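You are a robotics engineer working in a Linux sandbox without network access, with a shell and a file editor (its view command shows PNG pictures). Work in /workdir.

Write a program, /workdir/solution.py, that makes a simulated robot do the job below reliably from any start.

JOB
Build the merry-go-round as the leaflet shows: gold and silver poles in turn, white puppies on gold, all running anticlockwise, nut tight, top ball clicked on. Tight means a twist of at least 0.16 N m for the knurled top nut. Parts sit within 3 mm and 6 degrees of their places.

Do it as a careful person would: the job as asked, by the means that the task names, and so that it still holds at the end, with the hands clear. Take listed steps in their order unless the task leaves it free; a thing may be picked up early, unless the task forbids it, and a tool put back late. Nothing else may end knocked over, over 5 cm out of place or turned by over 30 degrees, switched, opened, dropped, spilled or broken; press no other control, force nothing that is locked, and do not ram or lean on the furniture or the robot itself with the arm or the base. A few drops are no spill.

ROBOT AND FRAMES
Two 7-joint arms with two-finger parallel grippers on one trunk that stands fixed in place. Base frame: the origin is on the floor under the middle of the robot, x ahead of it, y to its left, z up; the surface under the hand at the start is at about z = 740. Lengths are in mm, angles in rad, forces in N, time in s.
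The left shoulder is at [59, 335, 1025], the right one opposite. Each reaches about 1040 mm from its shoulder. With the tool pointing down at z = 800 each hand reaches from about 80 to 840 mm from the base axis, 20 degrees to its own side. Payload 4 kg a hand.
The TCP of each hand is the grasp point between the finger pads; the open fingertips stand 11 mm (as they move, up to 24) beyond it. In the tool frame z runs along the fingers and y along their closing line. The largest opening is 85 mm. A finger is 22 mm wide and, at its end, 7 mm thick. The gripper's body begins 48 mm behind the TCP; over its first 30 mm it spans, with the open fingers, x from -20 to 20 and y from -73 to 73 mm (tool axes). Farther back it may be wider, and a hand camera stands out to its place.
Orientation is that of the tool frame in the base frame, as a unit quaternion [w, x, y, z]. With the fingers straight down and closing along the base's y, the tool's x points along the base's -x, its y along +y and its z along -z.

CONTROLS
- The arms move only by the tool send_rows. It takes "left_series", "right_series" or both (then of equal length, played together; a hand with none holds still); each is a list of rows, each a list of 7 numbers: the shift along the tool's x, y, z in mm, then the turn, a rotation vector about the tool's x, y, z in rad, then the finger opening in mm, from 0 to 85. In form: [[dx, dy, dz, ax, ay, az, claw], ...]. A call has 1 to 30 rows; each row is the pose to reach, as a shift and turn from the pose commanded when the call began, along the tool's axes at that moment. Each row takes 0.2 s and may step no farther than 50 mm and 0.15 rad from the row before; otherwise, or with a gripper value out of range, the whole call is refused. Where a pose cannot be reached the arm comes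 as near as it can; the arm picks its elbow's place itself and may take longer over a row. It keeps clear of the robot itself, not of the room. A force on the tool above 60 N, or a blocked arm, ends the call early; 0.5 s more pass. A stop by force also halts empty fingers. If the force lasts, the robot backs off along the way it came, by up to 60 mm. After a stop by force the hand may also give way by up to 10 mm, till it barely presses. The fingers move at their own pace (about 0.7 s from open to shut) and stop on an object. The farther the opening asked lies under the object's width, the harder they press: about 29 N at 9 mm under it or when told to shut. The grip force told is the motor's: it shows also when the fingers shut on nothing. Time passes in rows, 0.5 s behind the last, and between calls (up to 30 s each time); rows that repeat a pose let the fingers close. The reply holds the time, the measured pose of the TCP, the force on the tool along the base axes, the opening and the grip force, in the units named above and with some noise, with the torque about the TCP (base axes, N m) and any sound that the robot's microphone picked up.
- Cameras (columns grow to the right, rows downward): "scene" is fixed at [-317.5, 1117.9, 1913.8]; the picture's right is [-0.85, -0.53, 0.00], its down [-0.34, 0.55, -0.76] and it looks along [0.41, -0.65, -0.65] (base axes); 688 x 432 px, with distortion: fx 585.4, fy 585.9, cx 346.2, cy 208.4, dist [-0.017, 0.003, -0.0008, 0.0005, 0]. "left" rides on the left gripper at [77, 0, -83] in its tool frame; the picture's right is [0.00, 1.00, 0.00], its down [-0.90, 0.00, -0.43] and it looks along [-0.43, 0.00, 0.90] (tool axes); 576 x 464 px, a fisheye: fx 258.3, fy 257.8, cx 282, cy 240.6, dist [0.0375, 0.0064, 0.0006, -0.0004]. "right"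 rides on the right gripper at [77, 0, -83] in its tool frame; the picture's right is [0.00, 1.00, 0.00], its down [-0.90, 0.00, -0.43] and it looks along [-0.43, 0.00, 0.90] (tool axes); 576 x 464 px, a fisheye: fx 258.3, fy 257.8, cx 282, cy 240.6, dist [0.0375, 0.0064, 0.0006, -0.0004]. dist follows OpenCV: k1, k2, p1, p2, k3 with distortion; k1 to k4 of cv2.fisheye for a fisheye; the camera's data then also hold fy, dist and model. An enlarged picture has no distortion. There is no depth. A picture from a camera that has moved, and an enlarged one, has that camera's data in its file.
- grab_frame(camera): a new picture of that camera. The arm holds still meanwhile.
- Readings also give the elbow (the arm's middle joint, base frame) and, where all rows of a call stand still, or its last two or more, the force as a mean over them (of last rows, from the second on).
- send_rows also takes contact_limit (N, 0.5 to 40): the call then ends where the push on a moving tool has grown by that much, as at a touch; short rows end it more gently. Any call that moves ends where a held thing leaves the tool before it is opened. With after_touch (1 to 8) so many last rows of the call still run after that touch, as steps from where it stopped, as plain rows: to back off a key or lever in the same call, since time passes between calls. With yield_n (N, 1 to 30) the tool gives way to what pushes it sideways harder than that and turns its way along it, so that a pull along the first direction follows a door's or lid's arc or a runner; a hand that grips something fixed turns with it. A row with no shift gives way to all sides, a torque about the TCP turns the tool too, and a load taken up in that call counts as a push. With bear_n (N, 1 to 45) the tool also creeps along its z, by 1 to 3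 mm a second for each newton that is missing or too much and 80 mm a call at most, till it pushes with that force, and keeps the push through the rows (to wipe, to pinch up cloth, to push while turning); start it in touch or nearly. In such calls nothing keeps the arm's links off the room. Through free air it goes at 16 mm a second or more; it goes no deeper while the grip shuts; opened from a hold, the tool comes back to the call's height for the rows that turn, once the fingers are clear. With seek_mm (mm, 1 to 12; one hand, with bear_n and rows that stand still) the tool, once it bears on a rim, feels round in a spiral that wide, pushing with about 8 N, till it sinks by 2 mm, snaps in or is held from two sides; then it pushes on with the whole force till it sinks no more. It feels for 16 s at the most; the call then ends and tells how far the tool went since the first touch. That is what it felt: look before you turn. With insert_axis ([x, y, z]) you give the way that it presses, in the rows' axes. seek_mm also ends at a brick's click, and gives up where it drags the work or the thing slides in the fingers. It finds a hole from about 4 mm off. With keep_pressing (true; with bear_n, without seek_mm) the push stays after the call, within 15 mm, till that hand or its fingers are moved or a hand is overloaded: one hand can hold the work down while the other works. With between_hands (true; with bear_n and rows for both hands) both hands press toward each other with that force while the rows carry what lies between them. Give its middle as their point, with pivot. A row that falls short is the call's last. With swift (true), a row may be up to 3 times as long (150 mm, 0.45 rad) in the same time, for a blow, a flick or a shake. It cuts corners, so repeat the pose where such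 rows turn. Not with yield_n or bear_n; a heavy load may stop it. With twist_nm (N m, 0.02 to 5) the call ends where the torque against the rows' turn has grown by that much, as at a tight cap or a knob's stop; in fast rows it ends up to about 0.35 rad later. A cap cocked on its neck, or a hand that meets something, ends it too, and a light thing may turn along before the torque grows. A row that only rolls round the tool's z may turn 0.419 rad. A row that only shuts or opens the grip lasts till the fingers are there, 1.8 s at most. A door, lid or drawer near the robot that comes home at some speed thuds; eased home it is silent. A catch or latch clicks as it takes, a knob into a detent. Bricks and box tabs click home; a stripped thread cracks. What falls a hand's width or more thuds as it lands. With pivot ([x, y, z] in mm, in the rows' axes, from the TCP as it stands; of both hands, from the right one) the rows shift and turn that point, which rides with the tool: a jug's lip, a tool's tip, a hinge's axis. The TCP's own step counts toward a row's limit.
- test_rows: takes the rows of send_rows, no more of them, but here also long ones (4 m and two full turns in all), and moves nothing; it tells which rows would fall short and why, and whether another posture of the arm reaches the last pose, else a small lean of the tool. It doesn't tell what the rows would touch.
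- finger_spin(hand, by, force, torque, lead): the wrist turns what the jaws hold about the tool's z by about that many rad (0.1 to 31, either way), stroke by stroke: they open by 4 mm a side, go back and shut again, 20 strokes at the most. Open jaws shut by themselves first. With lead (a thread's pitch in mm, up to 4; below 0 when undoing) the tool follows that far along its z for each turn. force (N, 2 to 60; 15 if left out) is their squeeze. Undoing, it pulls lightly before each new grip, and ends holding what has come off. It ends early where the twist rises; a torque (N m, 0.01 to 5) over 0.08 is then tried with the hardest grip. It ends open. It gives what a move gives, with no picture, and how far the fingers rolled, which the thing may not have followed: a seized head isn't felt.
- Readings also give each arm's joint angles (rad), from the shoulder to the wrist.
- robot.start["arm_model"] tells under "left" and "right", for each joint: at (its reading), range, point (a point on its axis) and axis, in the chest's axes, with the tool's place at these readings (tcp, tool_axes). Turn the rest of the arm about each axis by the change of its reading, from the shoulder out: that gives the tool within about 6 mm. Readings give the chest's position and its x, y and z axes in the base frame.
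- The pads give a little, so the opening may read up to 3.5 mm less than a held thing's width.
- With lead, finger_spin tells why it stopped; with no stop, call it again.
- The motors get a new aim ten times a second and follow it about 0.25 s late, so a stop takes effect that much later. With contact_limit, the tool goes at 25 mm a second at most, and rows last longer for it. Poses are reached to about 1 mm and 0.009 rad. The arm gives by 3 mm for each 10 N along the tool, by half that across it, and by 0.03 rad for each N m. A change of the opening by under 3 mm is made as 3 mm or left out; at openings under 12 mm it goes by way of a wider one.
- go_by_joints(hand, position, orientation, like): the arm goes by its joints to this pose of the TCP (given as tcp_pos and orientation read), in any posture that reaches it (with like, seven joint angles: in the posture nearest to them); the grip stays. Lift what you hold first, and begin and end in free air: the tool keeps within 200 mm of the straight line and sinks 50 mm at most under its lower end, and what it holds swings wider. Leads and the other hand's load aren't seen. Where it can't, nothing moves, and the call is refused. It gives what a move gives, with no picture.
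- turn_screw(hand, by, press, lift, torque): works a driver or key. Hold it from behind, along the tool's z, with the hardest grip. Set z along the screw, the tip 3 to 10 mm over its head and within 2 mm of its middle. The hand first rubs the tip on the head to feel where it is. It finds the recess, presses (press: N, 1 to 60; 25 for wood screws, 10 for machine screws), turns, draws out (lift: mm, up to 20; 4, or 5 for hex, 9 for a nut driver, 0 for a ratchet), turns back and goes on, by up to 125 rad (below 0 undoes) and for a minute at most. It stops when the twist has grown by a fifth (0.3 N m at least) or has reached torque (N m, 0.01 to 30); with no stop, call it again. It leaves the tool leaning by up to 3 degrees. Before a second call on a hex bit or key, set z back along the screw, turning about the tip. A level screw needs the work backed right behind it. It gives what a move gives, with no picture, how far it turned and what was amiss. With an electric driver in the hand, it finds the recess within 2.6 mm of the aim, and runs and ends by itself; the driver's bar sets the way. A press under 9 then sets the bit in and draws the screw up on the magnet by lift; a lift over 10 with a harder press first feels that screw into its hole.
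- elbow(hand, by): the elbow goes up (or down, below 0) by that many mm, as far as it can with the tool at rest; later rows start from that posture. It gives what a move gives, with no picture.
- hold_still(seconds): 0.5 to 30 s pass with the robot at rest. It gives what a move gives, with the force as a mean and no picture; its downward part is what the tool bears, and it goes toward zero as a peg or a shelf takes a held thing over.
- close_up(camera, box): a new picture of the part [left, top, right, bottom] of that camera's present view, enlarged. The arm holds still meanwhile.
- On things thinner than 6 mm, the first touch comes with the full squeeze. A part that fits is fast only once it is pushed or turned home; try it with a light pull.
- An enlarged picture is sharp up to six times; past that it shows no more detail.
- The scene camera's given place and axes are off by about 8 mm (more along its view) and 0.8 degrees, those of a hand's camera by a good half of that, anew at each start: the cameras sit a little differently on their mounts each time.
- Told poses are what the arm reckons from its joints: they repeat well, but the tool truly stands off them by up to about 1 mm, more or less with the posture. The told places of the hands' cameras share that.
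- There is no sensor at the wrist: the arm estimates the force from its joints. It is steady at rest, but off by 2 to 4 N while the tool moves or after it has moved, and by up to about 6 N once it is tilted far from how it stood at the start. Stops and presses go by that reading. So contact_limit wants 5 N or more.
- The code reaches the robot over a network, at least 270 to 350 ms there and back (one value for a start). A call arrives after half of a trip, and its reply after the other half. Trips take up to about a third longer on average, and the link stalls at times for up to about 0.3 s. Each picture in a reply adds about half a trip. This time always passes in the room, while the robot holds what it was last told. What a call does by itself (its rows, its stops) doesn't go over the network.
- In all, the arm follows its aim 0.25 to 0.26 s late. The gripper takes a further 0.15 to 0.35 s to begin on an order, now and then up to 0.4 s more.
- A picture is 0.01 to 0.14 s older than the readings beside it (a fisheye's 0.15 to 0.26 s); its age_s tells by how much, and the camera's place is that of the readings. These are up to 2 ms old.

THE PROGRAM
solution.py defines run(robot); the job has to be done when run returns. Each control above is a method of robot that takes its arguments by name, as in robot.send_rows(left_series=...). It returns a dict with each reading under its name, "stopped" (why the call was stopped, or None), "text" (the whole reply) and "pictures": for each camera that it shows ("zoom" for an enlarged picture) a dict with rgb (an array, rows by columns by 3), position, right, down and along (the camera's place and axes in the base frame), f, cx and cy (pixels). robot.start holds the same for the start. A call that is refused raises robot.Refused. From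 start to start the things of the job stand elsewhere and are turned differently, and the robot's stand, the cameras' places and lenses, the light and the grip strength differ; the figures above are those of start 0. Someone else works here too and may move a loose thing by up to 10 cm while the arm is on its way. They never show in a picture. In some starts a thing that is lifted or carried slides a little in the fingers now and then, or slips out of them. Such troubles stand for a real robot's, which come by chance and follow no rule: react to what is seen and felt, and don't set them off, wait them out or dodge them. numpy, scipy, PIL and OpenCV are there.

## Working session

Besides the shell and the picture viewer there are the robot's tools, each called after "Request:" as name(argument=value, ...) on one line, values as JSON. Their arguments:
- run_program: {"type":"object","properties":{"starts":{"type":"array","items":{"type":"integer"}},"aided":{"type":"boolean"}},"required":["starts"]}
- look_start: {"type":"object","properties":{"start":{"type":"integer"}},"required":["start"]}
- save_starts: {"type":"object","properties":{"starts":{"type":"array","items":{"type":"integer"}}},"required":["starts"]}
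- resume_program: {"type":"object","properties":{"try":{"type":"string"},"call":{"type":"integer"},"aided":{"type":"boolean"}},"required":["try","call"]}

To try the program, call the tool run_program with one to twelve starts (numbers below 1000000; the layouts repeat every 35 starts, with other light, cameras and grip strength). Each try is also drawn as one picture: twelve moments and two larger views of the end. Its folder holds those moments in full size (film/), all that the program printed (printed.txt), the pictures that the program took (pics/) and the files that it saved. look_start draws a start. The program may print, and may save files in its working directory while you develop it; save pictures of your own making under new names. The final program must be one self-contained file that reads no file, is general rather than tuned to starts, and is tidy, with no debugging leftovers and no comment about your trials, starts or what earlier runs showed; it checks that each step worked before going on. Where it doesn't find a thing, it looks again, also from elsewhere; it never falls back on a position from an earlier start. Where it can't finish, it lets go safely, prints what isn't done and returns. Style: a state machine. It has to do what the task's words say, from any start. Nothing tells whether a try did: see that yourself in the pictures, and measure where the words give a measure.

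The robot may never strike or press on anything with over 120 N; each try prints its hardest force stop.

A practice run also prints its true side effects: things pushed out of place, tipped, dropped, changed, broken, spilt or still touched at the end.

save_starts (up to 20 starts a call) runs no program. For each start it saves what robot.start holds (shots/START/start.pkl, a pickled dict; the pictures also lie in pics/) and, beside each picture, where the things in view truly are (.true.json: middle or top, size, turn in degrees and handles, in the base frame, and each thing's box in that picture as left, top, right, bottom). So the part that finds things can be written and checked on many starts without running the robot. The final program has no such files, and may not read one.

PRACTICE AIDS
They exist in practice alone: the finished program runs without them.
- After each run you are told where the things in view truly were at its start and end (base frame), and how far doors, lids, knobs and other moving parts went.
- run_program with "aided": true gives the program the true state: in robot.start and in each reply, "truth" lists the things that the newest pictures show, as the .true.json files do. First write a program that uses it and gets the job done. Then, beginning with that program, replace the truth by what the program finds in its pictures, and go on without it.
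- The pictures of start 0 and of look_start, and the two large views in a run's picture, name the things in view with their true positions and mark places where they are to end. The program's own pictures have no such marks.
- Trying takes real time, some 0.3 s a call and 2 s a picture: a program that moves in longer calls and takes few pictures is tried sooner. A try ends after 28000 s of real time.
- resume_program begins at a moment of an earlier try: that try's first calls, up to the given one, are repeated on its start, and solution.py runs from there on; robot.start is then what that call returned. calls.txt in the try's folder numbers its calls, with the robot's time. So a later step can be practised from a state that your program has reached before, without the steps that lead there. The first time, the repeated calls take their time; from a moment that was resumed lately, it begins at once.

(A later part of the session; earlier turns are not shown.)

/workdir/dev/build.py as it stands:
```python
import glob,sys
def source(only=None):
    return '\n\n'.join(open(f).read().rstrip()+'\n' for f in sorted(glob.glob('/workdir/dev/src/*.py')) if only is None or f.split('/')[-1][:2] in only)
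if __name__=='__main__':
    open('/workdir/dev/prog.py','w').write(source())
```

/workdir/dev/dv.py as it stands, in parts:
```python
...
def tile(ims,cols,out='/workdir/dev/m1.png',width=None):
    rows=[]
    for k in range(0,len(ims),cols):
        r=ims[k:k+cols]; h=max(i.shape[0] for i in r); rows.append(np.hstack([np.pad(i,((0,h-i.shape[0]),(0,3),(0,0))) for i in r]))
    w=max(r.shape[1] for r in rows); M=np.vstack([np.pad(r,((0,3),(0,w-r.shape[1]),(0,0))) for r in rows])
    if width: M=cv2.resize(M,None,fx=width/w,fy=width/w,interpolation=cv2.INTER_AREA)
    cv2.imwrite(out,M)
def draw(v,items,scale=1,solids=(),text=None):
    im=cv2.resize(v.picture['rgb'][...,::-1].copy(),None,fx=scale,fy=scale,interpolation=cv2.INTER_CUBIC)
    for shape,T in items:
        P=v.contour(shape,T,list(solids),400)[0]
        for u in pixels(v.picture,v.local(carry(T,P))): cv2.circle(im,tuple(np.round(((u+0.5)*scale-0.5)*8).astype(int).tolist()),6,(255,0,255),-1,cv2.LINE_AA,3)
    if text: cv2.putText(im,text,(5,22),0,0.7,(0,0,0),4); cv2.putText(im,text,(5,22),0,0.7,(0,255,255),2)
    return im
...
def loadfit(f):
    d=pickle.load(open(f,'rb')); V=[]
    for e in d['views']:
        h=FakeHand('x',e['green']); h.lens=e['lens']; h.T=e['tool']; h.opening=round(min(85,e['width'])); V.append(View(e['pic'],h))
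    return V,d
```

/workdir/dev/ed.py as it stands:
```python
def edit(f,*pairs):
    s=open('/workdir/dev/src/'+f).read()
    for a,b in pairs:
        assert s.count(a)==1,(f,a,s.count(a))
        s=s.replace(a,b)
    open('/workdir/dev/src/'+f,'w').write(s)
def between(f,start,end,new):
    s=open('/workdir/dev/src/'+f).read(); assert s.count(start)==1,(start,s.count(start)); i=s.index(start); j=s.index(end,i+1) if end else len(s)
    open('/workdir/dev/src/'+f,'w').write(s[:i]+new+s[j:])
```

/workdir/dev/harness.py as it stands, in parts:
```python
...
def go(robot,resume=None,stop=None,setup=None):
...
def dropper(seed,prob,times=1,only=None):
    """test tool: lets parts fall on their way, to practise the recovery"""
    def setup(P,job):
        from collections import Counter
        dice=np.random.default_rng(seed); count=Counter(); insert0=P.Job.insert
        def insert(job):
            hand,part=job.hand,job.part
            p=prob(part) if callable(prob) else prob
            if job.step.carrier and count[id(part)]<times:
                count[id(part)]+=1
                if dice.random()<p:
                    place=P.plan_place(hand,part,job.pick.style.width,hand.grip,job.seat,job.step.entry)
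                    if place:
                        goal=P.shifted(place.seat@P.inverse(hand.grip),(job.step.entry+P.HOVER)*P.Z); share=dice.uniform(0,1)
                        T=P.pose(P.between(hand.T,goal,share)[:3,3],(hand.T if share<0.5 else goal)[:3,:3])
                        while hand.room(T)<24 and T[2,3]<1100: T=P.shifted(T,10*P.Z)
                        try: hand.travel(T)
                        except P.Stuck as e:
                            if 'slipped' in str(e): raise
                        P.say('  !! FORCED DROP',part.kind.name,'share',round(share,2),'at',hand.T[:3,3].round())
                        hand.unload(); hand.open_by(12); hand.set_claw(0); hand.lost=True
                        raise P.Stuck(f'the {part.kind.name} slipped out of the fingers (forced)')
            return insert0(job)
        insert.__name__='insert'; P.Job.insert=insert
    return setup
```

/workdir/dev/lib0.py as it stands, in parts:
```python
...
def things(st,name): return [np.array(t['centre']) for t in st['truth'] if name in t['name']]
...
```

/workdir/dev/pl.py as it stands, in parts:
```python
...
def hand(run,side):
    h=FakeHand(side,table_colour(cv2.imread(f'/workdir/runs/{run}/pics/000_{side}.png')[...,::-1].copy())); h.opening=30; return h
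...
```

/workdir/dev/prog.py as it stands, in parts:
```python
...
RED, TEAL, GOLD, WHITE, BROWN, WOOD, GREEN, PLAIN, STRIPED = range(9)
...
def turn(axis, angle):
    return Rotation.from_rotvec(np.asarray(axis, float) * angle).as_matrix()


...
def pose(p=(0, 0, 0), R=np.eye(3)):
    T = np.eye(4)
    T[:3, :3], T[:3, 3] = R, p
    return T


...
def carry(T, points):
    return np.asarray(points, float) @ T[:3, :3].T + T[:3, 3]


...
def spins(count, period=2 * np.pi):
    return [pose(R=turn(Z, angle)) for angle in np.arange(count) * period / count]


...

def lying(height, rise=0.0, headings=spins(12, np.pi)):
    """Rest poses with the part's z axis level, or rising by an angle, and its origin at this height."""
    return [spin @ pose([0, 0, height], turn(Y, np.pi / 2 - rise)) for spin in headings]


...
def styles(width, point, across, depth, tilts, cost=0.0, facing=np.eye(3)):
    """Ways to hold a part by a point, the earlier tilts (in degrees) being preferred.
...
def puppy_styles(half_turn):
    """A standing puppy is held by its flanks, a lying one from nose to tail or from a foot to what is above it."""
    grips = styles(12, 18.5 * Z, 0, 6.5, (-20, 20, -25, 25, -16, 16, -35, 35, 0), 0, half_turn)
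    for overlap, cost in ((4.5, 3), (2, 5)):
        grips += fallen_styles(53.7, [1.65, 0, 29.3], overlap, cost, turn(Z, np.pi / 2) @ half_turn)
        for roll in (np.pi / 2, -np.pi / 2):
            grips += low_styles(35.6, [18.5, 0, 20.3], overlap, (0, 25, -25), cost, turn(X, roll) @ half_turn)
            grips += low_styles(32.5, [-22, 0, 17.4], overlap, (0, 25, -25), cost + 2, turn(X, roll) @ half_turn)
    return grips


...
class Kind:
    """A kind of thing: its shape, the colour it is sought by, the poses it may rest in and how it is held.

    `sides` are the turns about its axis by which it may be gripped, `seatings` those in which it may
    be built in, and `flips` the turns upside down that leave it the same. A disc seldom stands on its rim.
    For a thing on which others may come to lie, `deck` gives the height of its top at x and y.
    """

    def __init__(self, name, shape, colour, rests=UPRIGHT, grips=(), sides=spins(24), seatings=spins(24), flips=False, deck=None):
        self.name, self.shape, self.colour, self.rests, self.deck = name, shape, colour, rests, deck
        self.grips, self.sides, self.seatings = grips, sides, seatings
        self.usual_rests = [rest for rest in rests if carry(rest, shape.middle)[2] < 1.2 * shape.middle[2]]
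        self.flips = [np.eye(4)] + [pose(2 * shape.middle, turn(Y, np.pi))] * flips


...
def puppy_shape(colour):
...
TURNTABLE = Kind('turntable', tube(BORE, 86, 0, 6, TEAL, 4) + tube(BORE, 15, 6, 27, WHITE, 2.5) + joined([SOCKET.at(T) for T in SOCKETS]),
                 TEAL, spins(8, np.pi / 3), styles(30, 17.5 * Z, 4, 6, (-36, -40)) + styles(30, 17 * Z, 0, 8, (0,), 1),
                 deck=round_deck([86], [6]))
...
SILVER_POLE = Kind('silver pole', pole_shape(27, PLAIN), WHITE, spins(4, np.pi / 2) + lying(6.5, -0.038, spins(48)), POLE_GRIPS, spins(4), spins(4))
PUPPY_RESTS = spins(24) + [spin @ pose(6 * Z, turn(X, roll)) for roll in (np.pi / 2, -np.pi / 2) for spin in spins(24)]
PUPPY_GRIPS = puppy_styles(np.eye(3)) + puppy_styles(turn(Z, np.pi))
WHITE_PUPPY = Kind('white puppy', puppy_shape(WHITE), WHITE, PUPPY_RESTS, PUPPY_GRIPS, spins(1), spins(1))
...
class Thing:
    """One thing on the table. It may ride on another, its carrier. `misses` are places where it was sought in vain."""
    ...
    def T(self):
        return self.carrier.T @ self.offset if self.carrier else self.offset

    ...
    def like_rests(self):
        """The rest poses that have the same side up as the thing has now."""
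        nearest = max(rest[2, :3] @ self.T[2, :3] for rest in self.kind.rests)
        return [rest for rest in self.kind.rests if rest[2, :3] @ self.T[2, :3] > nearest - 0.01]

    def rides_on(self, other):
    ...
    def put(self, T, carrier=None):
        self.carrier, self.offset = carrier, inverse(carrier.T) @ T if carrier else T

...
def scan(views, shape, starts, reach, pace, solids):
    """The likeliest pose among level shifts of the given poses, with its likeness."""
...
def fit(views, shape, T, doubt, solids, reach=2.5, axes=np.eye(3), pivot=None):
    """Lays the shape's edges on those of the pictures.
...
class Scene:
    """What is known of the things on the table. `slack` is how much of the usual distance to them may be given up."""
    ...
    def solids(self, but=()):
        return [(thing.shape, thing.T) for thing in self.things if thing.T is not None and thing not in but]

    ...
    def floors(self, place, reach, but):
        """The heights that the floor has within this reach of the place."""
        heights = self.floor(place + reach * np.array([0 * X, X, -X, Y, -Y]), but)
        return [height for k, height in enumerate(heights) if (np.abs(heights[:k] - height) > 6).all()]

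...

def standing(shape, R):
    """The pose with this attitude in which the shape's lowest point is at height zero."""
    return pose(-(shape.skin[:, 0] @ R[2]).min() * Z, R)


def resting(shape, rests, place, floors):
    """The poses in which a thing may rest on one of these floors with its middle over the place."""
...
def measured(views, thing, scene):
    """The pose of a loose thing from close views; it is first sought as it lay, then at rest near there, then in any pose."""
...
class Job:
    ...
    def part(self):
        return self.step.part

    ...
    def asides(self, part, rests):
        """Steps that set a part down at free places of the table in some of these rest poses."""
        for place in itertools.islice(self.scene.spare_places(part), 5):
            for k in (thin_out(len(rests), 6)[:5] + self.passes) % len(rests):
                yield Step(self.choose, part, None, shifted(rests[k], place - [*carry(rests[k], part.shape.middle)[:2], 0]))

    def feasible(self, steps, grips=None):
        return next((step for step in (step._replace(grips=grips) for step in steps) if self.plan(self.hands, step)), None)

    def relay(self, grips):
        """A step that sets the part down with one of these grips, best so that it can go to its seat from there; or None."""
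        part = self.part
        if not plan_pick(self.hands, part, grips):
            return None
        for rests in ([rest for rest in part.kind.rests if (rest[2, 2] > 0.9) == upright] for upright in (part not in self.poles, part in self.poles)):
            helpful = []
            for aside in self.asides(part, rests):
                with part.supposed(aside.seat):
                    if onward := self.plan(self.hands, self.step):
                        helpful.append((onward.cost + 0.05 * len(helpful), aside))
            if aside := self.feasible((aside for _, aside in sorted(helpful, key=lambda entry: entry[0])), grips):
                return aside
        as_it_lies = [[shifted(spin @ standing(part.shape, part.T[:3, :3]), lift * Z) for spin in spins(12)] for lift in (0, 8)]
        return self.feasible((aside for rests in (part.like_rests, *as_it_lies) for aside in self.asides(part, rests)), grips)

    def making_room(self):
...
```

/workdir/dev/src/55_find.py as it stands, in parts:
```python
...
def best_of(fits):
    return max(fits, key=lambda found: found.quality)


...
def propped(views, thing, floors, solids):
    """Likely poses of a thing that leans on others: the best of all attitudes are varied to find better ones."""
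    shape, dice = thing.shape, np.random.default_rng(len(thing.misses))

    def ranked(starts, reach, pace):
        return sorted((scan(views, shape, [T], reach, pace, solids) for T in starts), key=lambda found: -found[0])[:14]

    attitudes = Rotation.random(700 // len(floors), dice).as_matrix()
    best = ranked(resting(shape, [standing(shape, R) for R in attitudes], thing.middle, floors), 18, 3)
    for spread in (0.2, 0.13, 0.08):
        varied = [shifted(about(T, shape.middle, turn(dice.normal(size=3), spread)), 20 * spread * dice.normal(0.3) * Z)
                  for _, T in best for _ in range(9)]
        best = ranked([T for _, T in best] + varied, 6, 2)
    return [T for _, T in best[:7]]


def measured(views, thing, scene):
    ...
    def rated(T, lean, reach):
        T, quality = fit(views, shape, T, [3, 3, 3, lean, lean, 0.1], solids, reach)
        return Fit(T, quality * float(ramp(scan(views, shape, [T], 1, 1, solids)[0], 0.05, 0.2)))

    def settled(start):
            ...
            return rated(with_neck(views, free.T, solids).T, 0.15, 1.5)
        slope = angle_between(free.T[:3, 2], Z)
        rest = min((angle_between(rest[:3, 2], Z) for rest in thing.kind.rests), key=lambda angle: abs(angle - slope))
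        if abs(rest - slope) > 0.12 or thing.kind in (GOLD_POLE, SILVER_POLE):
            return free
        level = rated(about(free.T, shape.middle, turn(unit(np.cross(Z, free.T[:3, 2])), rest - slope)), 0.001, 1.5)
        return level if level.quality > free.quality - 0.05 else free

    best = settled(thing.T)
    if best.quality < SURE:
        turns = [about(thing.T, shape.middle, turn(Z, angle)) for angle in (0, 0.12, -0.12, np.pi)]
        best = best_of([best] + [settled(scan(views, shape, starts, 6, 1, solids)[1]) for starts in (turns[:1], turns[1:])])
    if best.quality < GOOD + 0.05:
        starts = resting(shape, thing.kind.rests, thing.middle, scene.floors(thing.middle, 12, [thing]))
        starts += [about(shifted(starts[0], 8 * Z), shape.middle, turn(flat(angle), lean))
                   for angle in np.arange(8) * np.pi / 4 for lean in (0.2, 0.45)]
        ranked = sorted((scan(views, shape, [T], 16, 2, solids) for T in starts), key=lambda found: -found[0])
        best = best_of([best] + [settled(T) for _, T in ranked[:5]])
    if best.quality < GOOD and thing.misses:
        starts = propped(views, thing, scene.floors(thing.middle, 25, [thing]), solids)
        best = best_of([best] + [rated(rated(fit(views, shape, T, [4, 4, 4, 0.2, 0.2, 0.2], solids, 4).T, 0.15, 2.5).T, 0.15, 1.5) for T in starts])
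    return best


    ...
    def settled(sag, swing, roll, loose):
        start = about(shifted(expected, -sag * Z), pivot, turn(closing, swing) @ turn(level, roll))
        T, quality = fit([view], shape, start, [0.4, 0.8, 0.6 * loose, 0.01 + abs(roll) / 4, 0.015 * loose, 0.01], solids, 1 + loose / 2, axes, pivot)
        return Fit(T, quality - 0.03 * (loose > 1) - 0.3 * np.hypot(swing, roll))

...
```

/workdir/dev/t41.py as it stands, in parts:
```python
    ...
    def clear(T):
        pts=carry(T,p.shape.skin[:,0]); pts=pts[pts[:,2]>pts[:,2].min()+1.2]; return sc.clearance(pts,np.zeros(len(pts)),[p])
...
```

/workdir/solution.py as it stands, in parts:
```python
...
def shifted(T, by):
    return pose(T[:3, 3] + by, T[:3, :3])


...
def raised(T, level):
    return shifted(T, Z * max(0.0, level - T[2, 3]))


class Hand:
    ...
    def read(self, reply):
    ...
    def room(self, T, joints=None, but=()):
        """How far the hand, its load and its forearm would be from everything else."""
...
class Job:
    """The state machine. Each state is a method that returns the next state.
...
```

```bash
cd /workdir/dev; rm -rf src_v8; cp -r src src_v8; python3 - <<'E'
from ed import *
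edit('55_find.py',('''def standing(shape, R):
    """The pose with this attitude in which the shape's lowest point is at height zero."""
    return pose(-(shape.skin[:, 0] @ R[2]).min() * Z, R)


''',''))
edit('20_parts.py',
('''def lying(height,''','''def standing(shape, R):
    """The pose with this attitude in which the shape's lowest point is at height zero."""
    return pose(-(shape.skin[:, 0] @ R[2]).min() * Z, R)


def lying(height,'''),
('''    """A standing puppy is held by its flanks, a lying one from nose to tail or from a foot to what is above it."""
    grips = styles(12, 18.5 * Z, 0, 6.5, (-20, 20, -25, 25, -16, 16, -35, 35, 0), 0, half_turn)
''','''    """A puppy is held by its flanks; one that lies on a flank, from nose to tail or from a foot to what is above it."""
    grips = styles(12, 18.5 * Z, 0, 6.5, (-20, 20, -25, 25, -16, 16, -35, 35, 0), 0, half_turn)
    for sign in (1, -1):
        grips += styles(12, 16 * Z, 0, 6.5, sign * np.array([45, 60, 90, 125, 140, 175]), 4, half_turn)
'''),
('''PUPPY_RESTS = spins(24) + [spin @ pose(6 * Z, turn(X, roll)) for roll in (np.pi / 2, -np.pi / 2) for spin in spins(24)]
''','''ON_FLANKS, ON_ENDS = [turn(X, np.pi / 2), turn(X, -np.pi / 2)], [turn(Y, pitch) for pitch in (1.469, -1.605, -3.036)]
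PUPPY_RESTS = spins(24) + [spin @ rest for rest in [standing(puppy_shape(PLAIN), R) for R in ON_FLANKS + ON_ENDS] for spin in spins(24)]
'''),
('''        self.usual_rests = ''','''        self.stances = [list(alike) for _, alike in itertools.groupby(rests, lambda rest: rest[2].round(3).tolist())]
        self.usual_rests = '''),
('''    `sides` are the turns about its axis by which it may be gripped, `seatings` those in which it may
    be built in, and `flips` the turns upside down that leave it the same. A disc seldom stands on its rim.
''','''    `sides` are the turns about its axis by which it may be gripped, `seatings` those in which it may
    be built in, and `flips` the turns upside down that leave it the same. `stances` are its rest poses,
    grouped by the side that is up; the high ones are not usual.
'''),
('''        nearest = max(rest[2, :3] @ self.T[2, :3] for rest in self.kind.rests)
        return [rest for rest in self.kind.rests if rest[2, :3] @ self.T[2, :3] > nearest - 0.01]
''','''        return max(self.kind.stances, key=lambda rests: rests[0][2, :3] @ self.T[2, :3])
'''))
edit('70_job.py',
('''        for rests in ([rest for rest in part.kind.rests if (rest[2, 2] > 0.9) == upright] for upright in (part not in self.poles, part in self.poles)):
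''','''        for rests in part.kind.stances[::-1 if part in self.poles else 1]:
'''),
('''        return self.feasible((aside for rests in (part.like_rests, *as_it_lies) for aside in self.asides(part, rests)), grips)
''','''        half_righted = [rests for rests in part.kind.stances if part in self.puppies and rests[0][2, 2] > part.T[2, 2] + 0.5]
        return self.feasible((aside for rests in (*half_righted, part.like_rests, *as_it_lies) for aside in self.asides(part, rests)), grips)
'''))
E
python3 build.py
cat > t43.py <<'E'
"""measured() on saved fits"""
from dv import *
import prog as P
K={k.name:k for k in vars(P).values() if isinstance(k,Kind)}
def staged(f):
    V,d=loadfit(f); sc=Scene()
    for a,b in d['solids']:
        t=Thing(K[a]); t.put(b); sc.things.append(t)
    p=Thing(K[d['shape']]); p.put(d['T']); sc.things.append(p); return V,d,sc,p
if __name__=='__main__':
    ims=[]
    for f in sys.argv[2:]:
        V,d,sc,p=staged(f); p.misses=[1]*int(sys.argv[1]); t=time.time(); r=measured(V,p,sc)
        pts=carry(r.T,p.shape.skin[:,0]); print(f[-28:],'q %.2f'%r.quality,((pts.min(0)+pts.max(0))/2).round(1),r.T[2,:3].round(2),'lik %.2f'%scan(V,p.shape,[r.T],1,1,sc.solids([p]))[0],'%.0fs'%(time.time()-t),flush=True)
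        ims+=[cv2.resize(draw(v,[(p.shape,r.T)]),(330,330)) for v in V]
    tile(ims,4)
E
python3 t43.py 0 ../runs/043_start12/fits/{076,079,082}.pkl; python3 -c "
from prog import *
print([ (k.name,[len(s) for s in k.stances]) for k in globals().copy().values() if isinstance(k,Kind)])"
```

```text
uns/043_start12/fits/076.pkl q 0.70 [348.8 162.9 766.6] [-0.99  0.    0.1 ] lik 0.61 16s
uns/043_start12/fits/079.pkl q 0.80 [348.9 162.7 766.9] [-0.99 -0.    0.1 ] lik 0.24 13s
uns/043_start12/fits/082.pkl q 0.76 [349.3 162.8 766.7] [-0.99 -0.    0.1 ] lik 0.45 12s
[('leaflet', [9]), ('pole tray', [9]), ('puppy tray', [9]), ('base', [1]), ('bearing ring', [1, 12]), ('turntable', [8]), ('drum', [1, 12]), ('spacer', [1, 12]), ('gold pole', [4, 48]), ('silver pole', [4, 48]), ('white puppy', [24, 24, 24, 24, 24, 24]), ('brown puppy', [24, 24, 24, 24, 24, 24]), ('canopy', [1]), ('bead', [1, 12]), ('nut', [1, 12]), ('top ball', [1, 18, 12])]
```

```bash
cd /workdir/dev; python3 - <<'E'
from ed import *
edit('55_find.py',('''    attitudes = Rotation.random(700 // len(floors), dice).as_matrix()
''','''    attitudes = [R for R in Rotation.random(700 // len(floors), dice).as_matrix() if R[2, 2] > 0.3 or shape.radius < 60]
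'''))
E
python3 build.py; python3 t43.py 1 ../runs/043_start80/fits/{012,014,015,027}.pkl
```

```text
uns/043_start80/fits/012.pkl q 0.51 [590.8  66.4 824.4] [ 0.8  -0.6   0.11] lik 0.39 49s
uns/043_start80/fits/014.pkl q 0.35 [621.2  30.8 806.7] [-0.59 -0.45  0.67] lik 0.32 52s
uns/043_start80/fits/015.pkl q 0.81 [628.3  15.6 804.8] [ 0.61  0.42 -0.67] lik 0.97 1s
uns/043_start80/fits/027.pkl q 0.93 [628.2  17.9 804.6] [ 0.61  0.43 -0.66] lik 0.99 0s
```

```bash
cd /workdir/dev; python3 - <<'E'
from ed import *
edit('55_find.py',('''    best = settled(thing.T)
''','''    def leaning(start):
        T = fit(views, shape, start, [4, 4, 4, 0.2, 0.2, 0.2], solids, max(4, shape.radius / 8)).T
        if thing.kind is TURNTABLE:
            T = scan(views, shape, [T @ spin for spin in spins(15, np.pi / 3)], 0, 1, solids)[1]
        return rated(rated(T, 0.15, 2.5).T, 0.15, 1.5)

    best = settled(thing.T)
'''),
('''        starts = propped(views, thing, scene.floors(thing.middle, 25, [thing]), solids)
        best = best_of([best] + [rated(rated(fit(views, shape, T, [4, 4, 4, 0.2, 0.2, 0.2], solids, 4).T, 0.15, 2.5).T, 0.15, 1.5) for T in starts])
''','''        best = best_of([best, *map(leaning, propped(views, thing, scene.floors(thing.middle, 25, [thing]), solids))])
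'''),
('''thing.middle, floors), 18, 3)''','''thing.middle, floors), *((18, 3) if shape.radius < 60 else (48, 8)))'''))
E
python3 build.py; python3 t43.py 1 ../runs/043_start80/fits/{012,014}.pkl
```

```text
uns/043_start80/fits/012.pkl q 0.58 [625.    2.  822.6] [-0.78  0.63  0.06] lik 0.44 55s
uns/043_start80/fits/014.pkl q 0.44 [627.   24.7 811. ] [0.58 0.29 0.76] lik 0.27 59s
```

View /workdir/dev/m1.png

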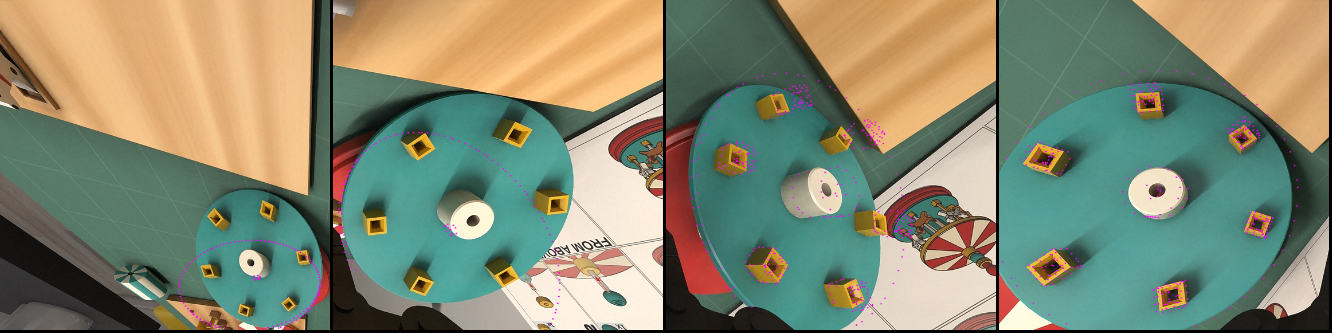

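```bash
cd /workdir/dev; python3 - <<'E'
from ed import *
edit('55_find.py',('''    attitudes = [R for R in Rotation.random(700 // len(floors), dice).as_matrix() if R[2, 2] > 0.3 or shape.radius < 60]
''','''    attitudes = Rotation.random(700 // len(floors), dice).as_matrix()
'''),
('''            T = scan(views, shape, [T @ spin for spin in spins(15, np.pi / 3)], 0, 1, solids)[1]
''','''            face_up = T if T[2, 2] > 0 else T @ pose(6 * Z, turn(Y, np.pi))
            T = scan(views, shape, [face_up @ spin for spin in spins(15, np.pi / 3)], 0, 1, solids)[1]
'''))
E
python3 build.py; python3 t43.py 1 ../runs/043_start80/fits/012.pkl & python3 t43.py 1 ../runs/043_start80/fits/014.pkl; wait
```

```text
uns/043_start80/fits/012.pkl q 0.91 [628.   17.  805.1] [0.1  0.75 0.66] lik 0.36 87s
uns/043_start80/fits/014.pkl q 0.86 [627.7  16.9 805. ] [-0.7  -0.29  0.66] lik 0.43 92s
```

```bash
cd /workdir/dev; python3 - <<'E'
s=open('/workdir/dev/harness.py').read()
s=s.replace("""                        while hand.room(T)<24 and T[2,3]<1100: T=P.shifted(T,10*P.Z)
""","""                        T=P.raised(T,dice.uniform(800,1000))
                        while hand.room(T)<24 and T[2,3]<1100: T=P.shifted(T,10*P.Z)
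""")
s=s.replace("""        insert.__name__='insert'; P.Job.insert=insert
""","""        insert.__name__='insert'; P.Job.insert=insert
        give0=P.Job.give_up; P.PATIENCE=7
        def give_up(job):
            steps=job.steps; job.steps=steps[:2 if not steps[0].carrier else 1]; part=job.steps[-1].part; give0(job)
            if part.T is None or part in job.large or job.uncalibrated: job.steps=steps; return job.finish
            job.steps=[s for s in steps if s.carrier and s.part is not part and s.carrier is not part]
            if part in job.poles+job.puppies: job.steps=[s for s in job.steps if s.state not in(job.review,job.look_under)]
            else: job.steps=[]
            job.setbacks=job.passes=0; part.misses.clear(); return job.next_step
        give_up.__name__='give_up'; P.Job.give_up=give_up
""")
open('/workdir/dev/harness.py','w').write(s)
E
cat > stub_drop.py <<'E'
import sys; sys.path.insert(0,'/workdir/dev')
import harness
def chance(part):
    n=part.kind.name
    return 0 if n in('turntable','canopy') else 0.6 if 'puppy' in n else 0.5 if 'pole' in n else 0.5 if n in('bead','nut','top ball') else 0.35
def run(robot):
    harness.go(robot,setup=harness.dropper(int(abs(robot.start['left_tcp_pos'][0])*10),chance))
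E
cp stub_drop.py ../solution.py
```

```text
(no output)
```

Request:
run_program(starts=[77,79,80,12], aided=true)

```text
start 77: the program ran to its end; ended at 5597 s after 2164 calls; force stops 0; side effects: ride pup5 on the floor; picture: runs/044_start77/film.png
truly, at the start (base frame, mm): round red base middle [596.0, 51.0, 847.0], turned -168.0 degrees; white bearing ring middle [419.0, -204.0, 762.0], turned -90.0 degrees; teal turntable middle [593.0, 310.0, 772.0], turned -90.0 degrees; gold pole middle [473.0, -95.0, 806.0], turned -90.0 degrees; white wooden puppy middle [467.0, 387.0, 777.0], turned -90.0 degrees; silver pole middle [473.0, -133.0, 806.0], turned -90.0 degrees; brown wooden puppy middle [467.0, 309.0, 777.0], turned -90.0 degrees; gold pole middle [473.0, -209.0, 806.0], turned -90.0 degrees; white wooden puppy middle [467.0, 231.0, 777.0], turned -90.0 degrees; silver pole middle [473.0, -171.0, 806.0], turned -90.0 degrees; brown wooden puppy middle [415.0, 387.0, 777.0], turned -90.0 degrees; gold pole middle [473.0, -247.0, 806.0], turned -90.0 degrees; white wooden puppy middle [415.0, 309.0, 777.0], turned -90.0 degrees; silver pole middle [473.0, -285.0, 806.0], turned -90.0 degrees; brown wooden puppy middle [415.0, 231.0, 777.0], turned -90.0 degrees; striped drum middle [419.0, -102.0, 780.0], turned -90.0 degrees
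truly, at the end (base frame, mm): round red base middle [596.0, 52.0, 847.0], turned -168.0 degrees; teal turntable middle [596.0, 52.0, 786.0], turned -101.0 degrees; gold pole middle [583.0, -11.0, 827.0], turned -102.0 degrees; white wooden puppy middle [467.0, 387.0, 777.0], turned -90.0 degrees; silver pole middle [535.0, 31.0, 827.0], turned -71.0 degrees; brown wooden puppy middle [467.0, 309.0, 777.0], turned -90.0 degrees; gold pole middle [547.0, 94.0, 827.0], turned -132.0 degrees; white wooden puppy middle [547.0, 94.0, 836.0], turned -131.0 degrees; silver pole middle [643.0, 9.0, 827.0], turned -41.0 degrees; brown wooden puppy middle [435.0, 353.0, 777.0], turned -91.0 degrees; gold pole middle [488.0, -150.0, 764.0], turned 97.0 degrees; white wooden puppy middle [584.0, -11.0, 836.0], turned -11.0 degrees; silver pole middle [498.0, -211.0, 766.0], turned 177.0 degrees; brown wooden puppy middle [317.0, 200.0, 6.0], turned -53.0 degrees; striped drum middle [596.0, 52.0, 822.0], turned 47.0 degrees; striped canopy middle [596.0, 52.0, 892.0], turned -115.0 degrees
insert: the bearing ring slipped out of the fingers (forced)
insert: the bearing ring does not go on
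insert: the gold pole slipped out of the fingers (forced)
inspect: the gold pole is not where it was
inspect: the gold pole is not where it was
inspect: the gold pole is not where it was
inspect: the gold pole is not where it was
Not done: gold pole (choose)
grasp: the silver pole slipped out of the fingers
insert: the silver pole slipped out of the fingers (forced)
inspect: there is no clear view
inspect: there is no clear view
inspect: there is no clear view
inspect: there is no clear view
inspect: there is no clear view
Not done: silver pole (choose)
insert: the silver pole slipped out of the fingers
insert: the white puppy slipped out of the fingers (forced)
insert: the white puppy slipped out of the fingers (forced)
insert: the brown puppy slipped out of the fingers (forced)
inspect: the brown puppy is not where it was
inspect: the brown puppy is not where it was
inspect: the brown puppy is not where it was
inspect: the brown puppy is not where it was
inspect: the brown puppy is not where it was
inspect: the brown puppy is not where it was
Not done: brown puppy (choose)
insert: the brown puppy slipped out of the fingers (forced)
inspect: the brown puppy is not where it was
inspect: the brown puppy is not where it was
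inspect: the brown puppy is not where it was
inspect: the brown puppy is not where it was
inspect: the brown puppy is not where it was
inspect: the brown puppy is not where it was
Not done: brown puppy (choose)
insert: the bead slipped out of the fingers (forced)
insert: the nut slipped out of the fingers (forced)
check: the nut is not in its place
inspect: the nut is not where it was
drag: the nut cannot be gripped
inspect: the nut is not where it was
grasp: the nut does not lie as it was measured
Not done: nut (choose)
left 0 t 5596.3 real 7293
true twist|lean: g0:-1|1 w0:0|0 s2:0|0 s5:-40|92 g8:0|1 w8:0|0 s10:0|0 reworks 0

start 79: the program ran to its end; ended at 3876 s after 1567 calls; force stops 0; side effects: none; picture: runs/044_start79/film.png
truly, at the start (base frame, mm): round red base middle [426.0, -61.0, 847.0], turned -89.0 degrees; white bearing ring middle [269.0, -304.0, 762.0], turned -90.0 degrees; teal turntable middle [455.0, 225.0, 772.0], turned -82.0 degrees; gold pole middle [323.0, -195.0, 806.0], turned -90.0 degrees; white wooden puppy middle [320.0, 285.0, 777.0], turned -82.0 degrees; silver pole middle [323.0, -233.0, 806.0], turned -90.0 degrees; brown wooden puppy middle [330.0, 208.0, 777.0], turned -82.0 degrees; gold pole middle [323.0, -309.0, 806.0], turned -90.0 degrees; white wooden puppy middle [340.0, 130.0, 777.0], turned -82.0 degrees; silver pole middle [323.0, -271.0, 806.0], turned -90.0 degrees; brown wooden puppy middle [268.0, 278.0, 777.0], turned -82.0 degrees; gold pole middle [323.0, -347.0, 806.0], turned -90.0 degrees; white wooden puppy middle [279.0, 201.0, 777.0], turned -82.0 degrees; silver pole middle [323.0, -385.0, 806.0], turned -90.0 degrees; brown wooden puppy middle [289.0, 123.0,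 777.0], turned -82.0 degrees; striped drum middle [264.0, -122.0, 763.0], turned -176.0 degrees
truly, at the end (base frame, mm): round red base middle [373.0, -30.0, 847.0], turned -83.0 degrees; teal turntable middle [373.0, -30.0, 786.0], turned -102.0 degrees; white wooden puppy middle [434.0, -10.0, 836.0], turned 107.0 degrees; silver pole middle [387.0, 33.0, 827.0], turned 78.0 degrees; brown wooden puppy middle [330.0, 208.0, 777.0], turned -82.0 degrees; gold pole middle [328.0, 16.0, 827.0], turned 48.0 degrees; white wooden puppy middle [305.0, 73.0, 758.0], turned -85.0 degrees; silver pole middle [420.0, -73.0, 827.0], turned -42.0 degrees; brown wooden puppy middle [268.0, 278.0, 777.0], turned -82.0 degrees; gold pole middle [359.0, -92.0, 827.0], turned -101.0 degrees; white wooden puppy middle [381.0, 460.0, 759.0], turned -180.0 degrees; silver pole middle [312.0, -49.0, 827.0], turned 108.0 degrees; brown wooden puppy middle [289.0, 123.0, 777.0], turned -82.0 degrees; striped drum middle [373.0, -30.0, 822.0], turned -115.0 degrees; striped canopy middle [373.0, -30.0, 892.0], turned -71.0 degrees; teal bead middle [373.0, -30.0, 924.0], turned -159.0 degrees
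aim: the base is not where it was
insert: the gold pole slipped out of the fingers (forced)
insert: the silver pole slipped out of the fingers (forced)
insert: the gold pole slipped out of the fingers (forced)
inspect: the gold pole is not where it was
grasp: the gold pole does not lie as it was measured
inspect: the gold pole is not where it was
insert: the gold pole slipped out of the fingers
inspect: the silver pole is not where it was
insert: the white puppy slipped out of the fingers (forced)
inspect: the white puppy is not where it was
search: the left arm did not arrive: None
inspect: the white puppy is not where it was
inspect: the white puppy is not where it was
inspect: the white puppy is not where it was
inspect: the white puppy is not where it was
Not done: white puppy (choose)
insert: the white puppy slipped out of the fingers (forced)
insert: the right arm has no free way
insert: the right arm has no free way
insert: the right arm has no free way
aim: the right arm has no free way
aim: the right arm has no free way
search: the right arm has no free way
Not done: white puppy (choose)
aim: the right arm has no free way
aim: the right arm has no free way
search: the right arm has no free way
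aim: the right arm has no free way
search: the right arm has no free way
aim: the right arm has no free way
search: the right arm has no free way
Not done: brown puppy (choose)
aim: the right arm has no free way
aim: the right arm has no free way
search: the right arm has no free way
aim: the right arm has no free way
search: the right arm has no free way
aim: the right arm has no free way
search: the right arm has no free way
Not done: brown puppy (choose)
aim: the right arm has no free way
aim: the right arm has no free way
search: the right arm has no free way
aim: the right arm has no free way
search: the right arm has no free way
aim: the right arm has no free way
search: the right arm has no free way
Not done: brown puppy (choose)
insert: the bead slipped out of the fingers (forced)
insert: the nut slipped out of the fingers (forced)
grasp: the left arm has no free way
insert: the left arm finds no way
aim: there is no clear view
aim: there is no clear view
aim: there is no clear view
aim: there is no clear view
aim: there is no clear view
Not done: top ball (choose)
left 0 t 3876.3 real 4971
true twist|lean: g0:1|0 s2:0|1 g4:0|0 w4:-1|1 s6:0|1 g8:0|4 s10:1|0 reworks 0

start 80: the program ran to its end; ended at 2312 s after 1088 calls; force stops 0; side effects: none; picture: runs/044_start80/film.png
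truly, at the start (base frame, mm): round red base middle [581.0, -23.0, 847.0], turned -92.0 degrees; white bearing ring middle [419.0, -304.0, 762.0], turned -90.0 degrees; teal turntable middle [593.0, 210.0, 772.0], turned -90.0 degrees; gold pole middle [473.0, -195.0, 806.0], turned -90.0 degrees; white wooden puppy middle [467.0, 287.0, 777.0], turned -90.0 degrees; silver pole middle [473.0, -233.0, 806.0], turned -90.0 degrees; brown wooden puppy middle [467.0, 209.0, 777.0], turned -90.0 degrees; gold pole middle [473.0, -309.0, 806.0], turned -90.0 degrees; white wooden puppy middle [467.0, 131.0, 777.0], turned -90.0 degrees; silver pole middle [473.0, -271.0, 806.0], turned -90.0 degrees; brown wooden puppy middle [415.0, 287.0, 777.0], turned -90.0 degrees; gold pole middle [473.0, -347.0, 806.0], turned -90.0 degrees; white wooden puppy middle [415.0, 209.0, 777.0], turned -90.0 degrees; silver pole middle [473.0, -385.0, 806.0], turned -90.0 degrees; brown wooden puppy middle [415.0, 131.0, 777.0], turned -90.0 degrees; striped drum middle [384.0, -118.0, 763.0], turned 6.0 degrees
truly, at the end (base frame, mm): round red base middle [581.0, -22.0, 847.0], turned -92.0 degrees; teal turntable middle [581.0, -23.0, 786.0], turned -95.0 degrees; gold pole middle [528.0, 14.0, 827.0], turned -35.0 degrees; white wooden puppy middle [638.0, 5.0, 836.0], turned 115.0 degrees; silver pole middle [586.0, 41.0, 827.0], turned 85.0 degrees; brown wooden puppy middle [467.0, 209.0, 777.0], turned -90.0 degrees; gold pole middle [639.0, 5.0, 827.0], turned -65.0 degrees; white wooden puppy middle [528.0, 13.0, 836.0], turned -125.0 degrees; silver pole middle [523.0, -50.0, 827.0], turned 25.0 degrees; brown wooden puppy middle [415.0, 287.0, 777.0], turned -90.0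 degrees; gold pole middle [576.0, -86.0, 827.0], turned 175.0 degrees; white wooden puppy middle [415.0, 429.0, 746.0], turned 153.0 degrees; silver pole middle [510.0, -279.0, 775.0], turned -12.0 degrees; brown wooden puppy middle [415.0, 131.0, 777.0], turned -90.0 degrees; striped drum middle [581.0, -23.0, 822.0], turned -107.0 degrees; yellow column middle [580.0, -23.0, 860.0], turned 69.0 degrees
insert: the gold pole slipped out of the fingers (forced)
insert: the silver pole slipped out of the fingers (forced)
insert: the gold pole slipped out of the fingers (forced)
insert: the silver pole slipped out of the fingers (forced)
inspect: the silver pole is not where it was
insert: the silver pole slipped out of the fingers
inspect: there is no clear view
inspect: there is no clear view
inspect: there is no clear view
inspect: there is no clear view
Not done: silver pole (choose)
insert: the white puppy slipped out of the fingers (forced)
insert: the white puppy slipped out of the fingers (forced)
insert: the right arm has no free way
insert: the white puppy slipped out of the fingers
aim: the right arm has no free way
search: the right arm has no free way
aim: the right arm has no free way
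search: the right arm has no free way
Not done: white puppy (choose)
aim: the right arm has no free way
aim: the right arm has no free way
search: the right arm has no free way
aim: the right arm has no free way
search: the right arm has no free way
aim: the right arm has no free way
search: the right arm has no free way
Not done: brown puppy (choose)
aim: the right arm has no free way
aim: the right arm has no free way
search: the right arm has no free way
aim: the right arm has no free way
search: the right arm has no free way
aim: the right arm has no free way
search: the right arm has no free way
Not done: brown puppy (choose)
aim: the right arm has no free way
aim: the right arm has no free way
search: the right arm has no free way
aim: the right arm has no free way
search: the right arm has no free way
aim: the right arm has no free way
search: the right arm has no free way
Not done: canopy (choose)
finish: the right arm has no free way
left 5 t 2312.2 real 2376
true twist|lean: g0:0|0 g4:-0|0 w4:0|0 s6:0|1 g8:1|0 w8:0|1 s10:0|1 reworks 0

start 12: the program ran to its end; ended at 3786 s after 1660 calls; force stops 0; side effects: none; picture: runs/044_start12/film.png
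truly, at the start (base frame, mm): round red base middle [458.0, 55.0, 847.0], turned -17.0 degrees; white bearing ring middle [269.0, -204.0, 762.0], turned -90.0 degrees; teal turntable middle [456.0, 316.0, 772.0], turned -86.0 degrees; gold pole middle [323.0, -95.0, 806.0], turned -90.0 degrees; white wooden puppy middle [325.0, 385.0, 777.0], turned -86.0 degrees; silver pole middle [323.0, -133.0, 806.0], turned -90.0 degrees; brown wooden puppy middle [330.0, 307.0, 777.0], turned -86.0 degrees; gold pole middle [323.0, -209.0, 806.0], turned -90.0 degrees; white wooden puppy middle [335.0, 230.0, 777.0], turned -86.0 degrees; silver pole middle [323.0, -171.0, 806.0], turned -90.0 degrees; brown wooden puppy middle [274.0, 382.0, 777.0], turned -86.0 degrees; gold pole middle [323.0, -247.0, 806.0], turned -90.0 degrees; white wooden puppy middle [278.0, 304.0, 777.0], turned -86.0 degrees; silver pole middle [323.0, -285.0, 806.0], turned -90.0 degrees; brown wooden puppy middle [283.0, 226.0, 777.0], turned -86.0 degrees; striped drum middle [269.0, -102.0, 780.0], turned -90.0 degrees
truly, at the end (base frame, mm): round red base middle [458.0, 55.0, 847.0], turned -17.0 degrees; teal turntable middle [458.0, 55.0, 786.0], turned -74.0 degrees; gold pole middle [503.0, 101.0, 827.0], turned -134.0 degrees; white wooden puppy middle [502.0, 102.0, 836.0], turned 136.0 degrees; silver pole middle [440.0, 116.0, 827.0], turned 16.0 degrees; brown wooden puppy middle [521.0, 40.0, 817.0], turned 76.0 degrees; gold pole middle [476.0, -4.0, 827.0], turned 106.0 degrees; white wooden puppy middle [396.0, 69.0, 836.0], turned -104.0 degrees; silver pole middle [415.0, 8.0, 827.0], turned -134.0 degrees; brown wooden puppy middle [439.0, 116.0, 817.0], turned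 -163.0 degrees; gold pole middle [396.0, 70.0, 827.0], turned -14.0 degrees; white wooden puppy middle [263.0, 323.0, 768.0], turned -88.0 degrees; brown wooden puppy middle [415.0, 8.0, 817.0], turned -44.0 degrees; striped drum middle [458.0, 55.0, 822.0], turned 91.0 degrees; striped canopy middle [458.0, 55.0, 892.0], turned -16.0 degrees; teal bead middle [458.0, 55.0, 924.0], turned 4.0 degrees
insert: the gold pole slipped out of the fingers (forced)
inspect: the gold pole is not where it was
insert: the gold pole slipped out of the fingers (forced)
insert: the silver pole slipped out of the fingers (forced)
insert: the white puppy slipped out of the fingers (forced)
insert: the white puppy slipped out of the fingers (forced)
grasp: the fingers closed to 38.5 mm on the white puppy
grasp: the fingers closed to 38.5 mm on the white puppy
grasp: the fingers closed to 38.5 mm on the white puppy
grasp: the fingers closed to 38.8 mm on the white puppy
grasp: the fingers closed to 38.8 mm on the white puppy
grasp: the fingers closed to 38.5 mm on the white puppy
Not done: white puppy (choose)
insert: the brown puppy slipped out of the fingers (forced)
insert: the right arm has no free way
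recover: the right hand is caught
insert: the right arm has no free way
insert: the bead slipped out of the fingers (forced)
insert: the nut slipped out of the fingers (forced)
check: the nut is not in its place
drag: the nut cannot be gripped
drag: the nut cannot be gripped
drag: the nut cannot be gripped
drag: the nut cannot be gripped
drag: the nut cannot be gripped
Not done: nut (choose)
left 0 t 3786.1 real 4457
true twist|lean: g0:0|4 s2:0|0 b2:0|1 g4:0|0 w4:0|1 s6:0|0 b6:0|0 g8:0|0 w8:1|0 s10:-1|1 b10:0|0 reworks 0
```

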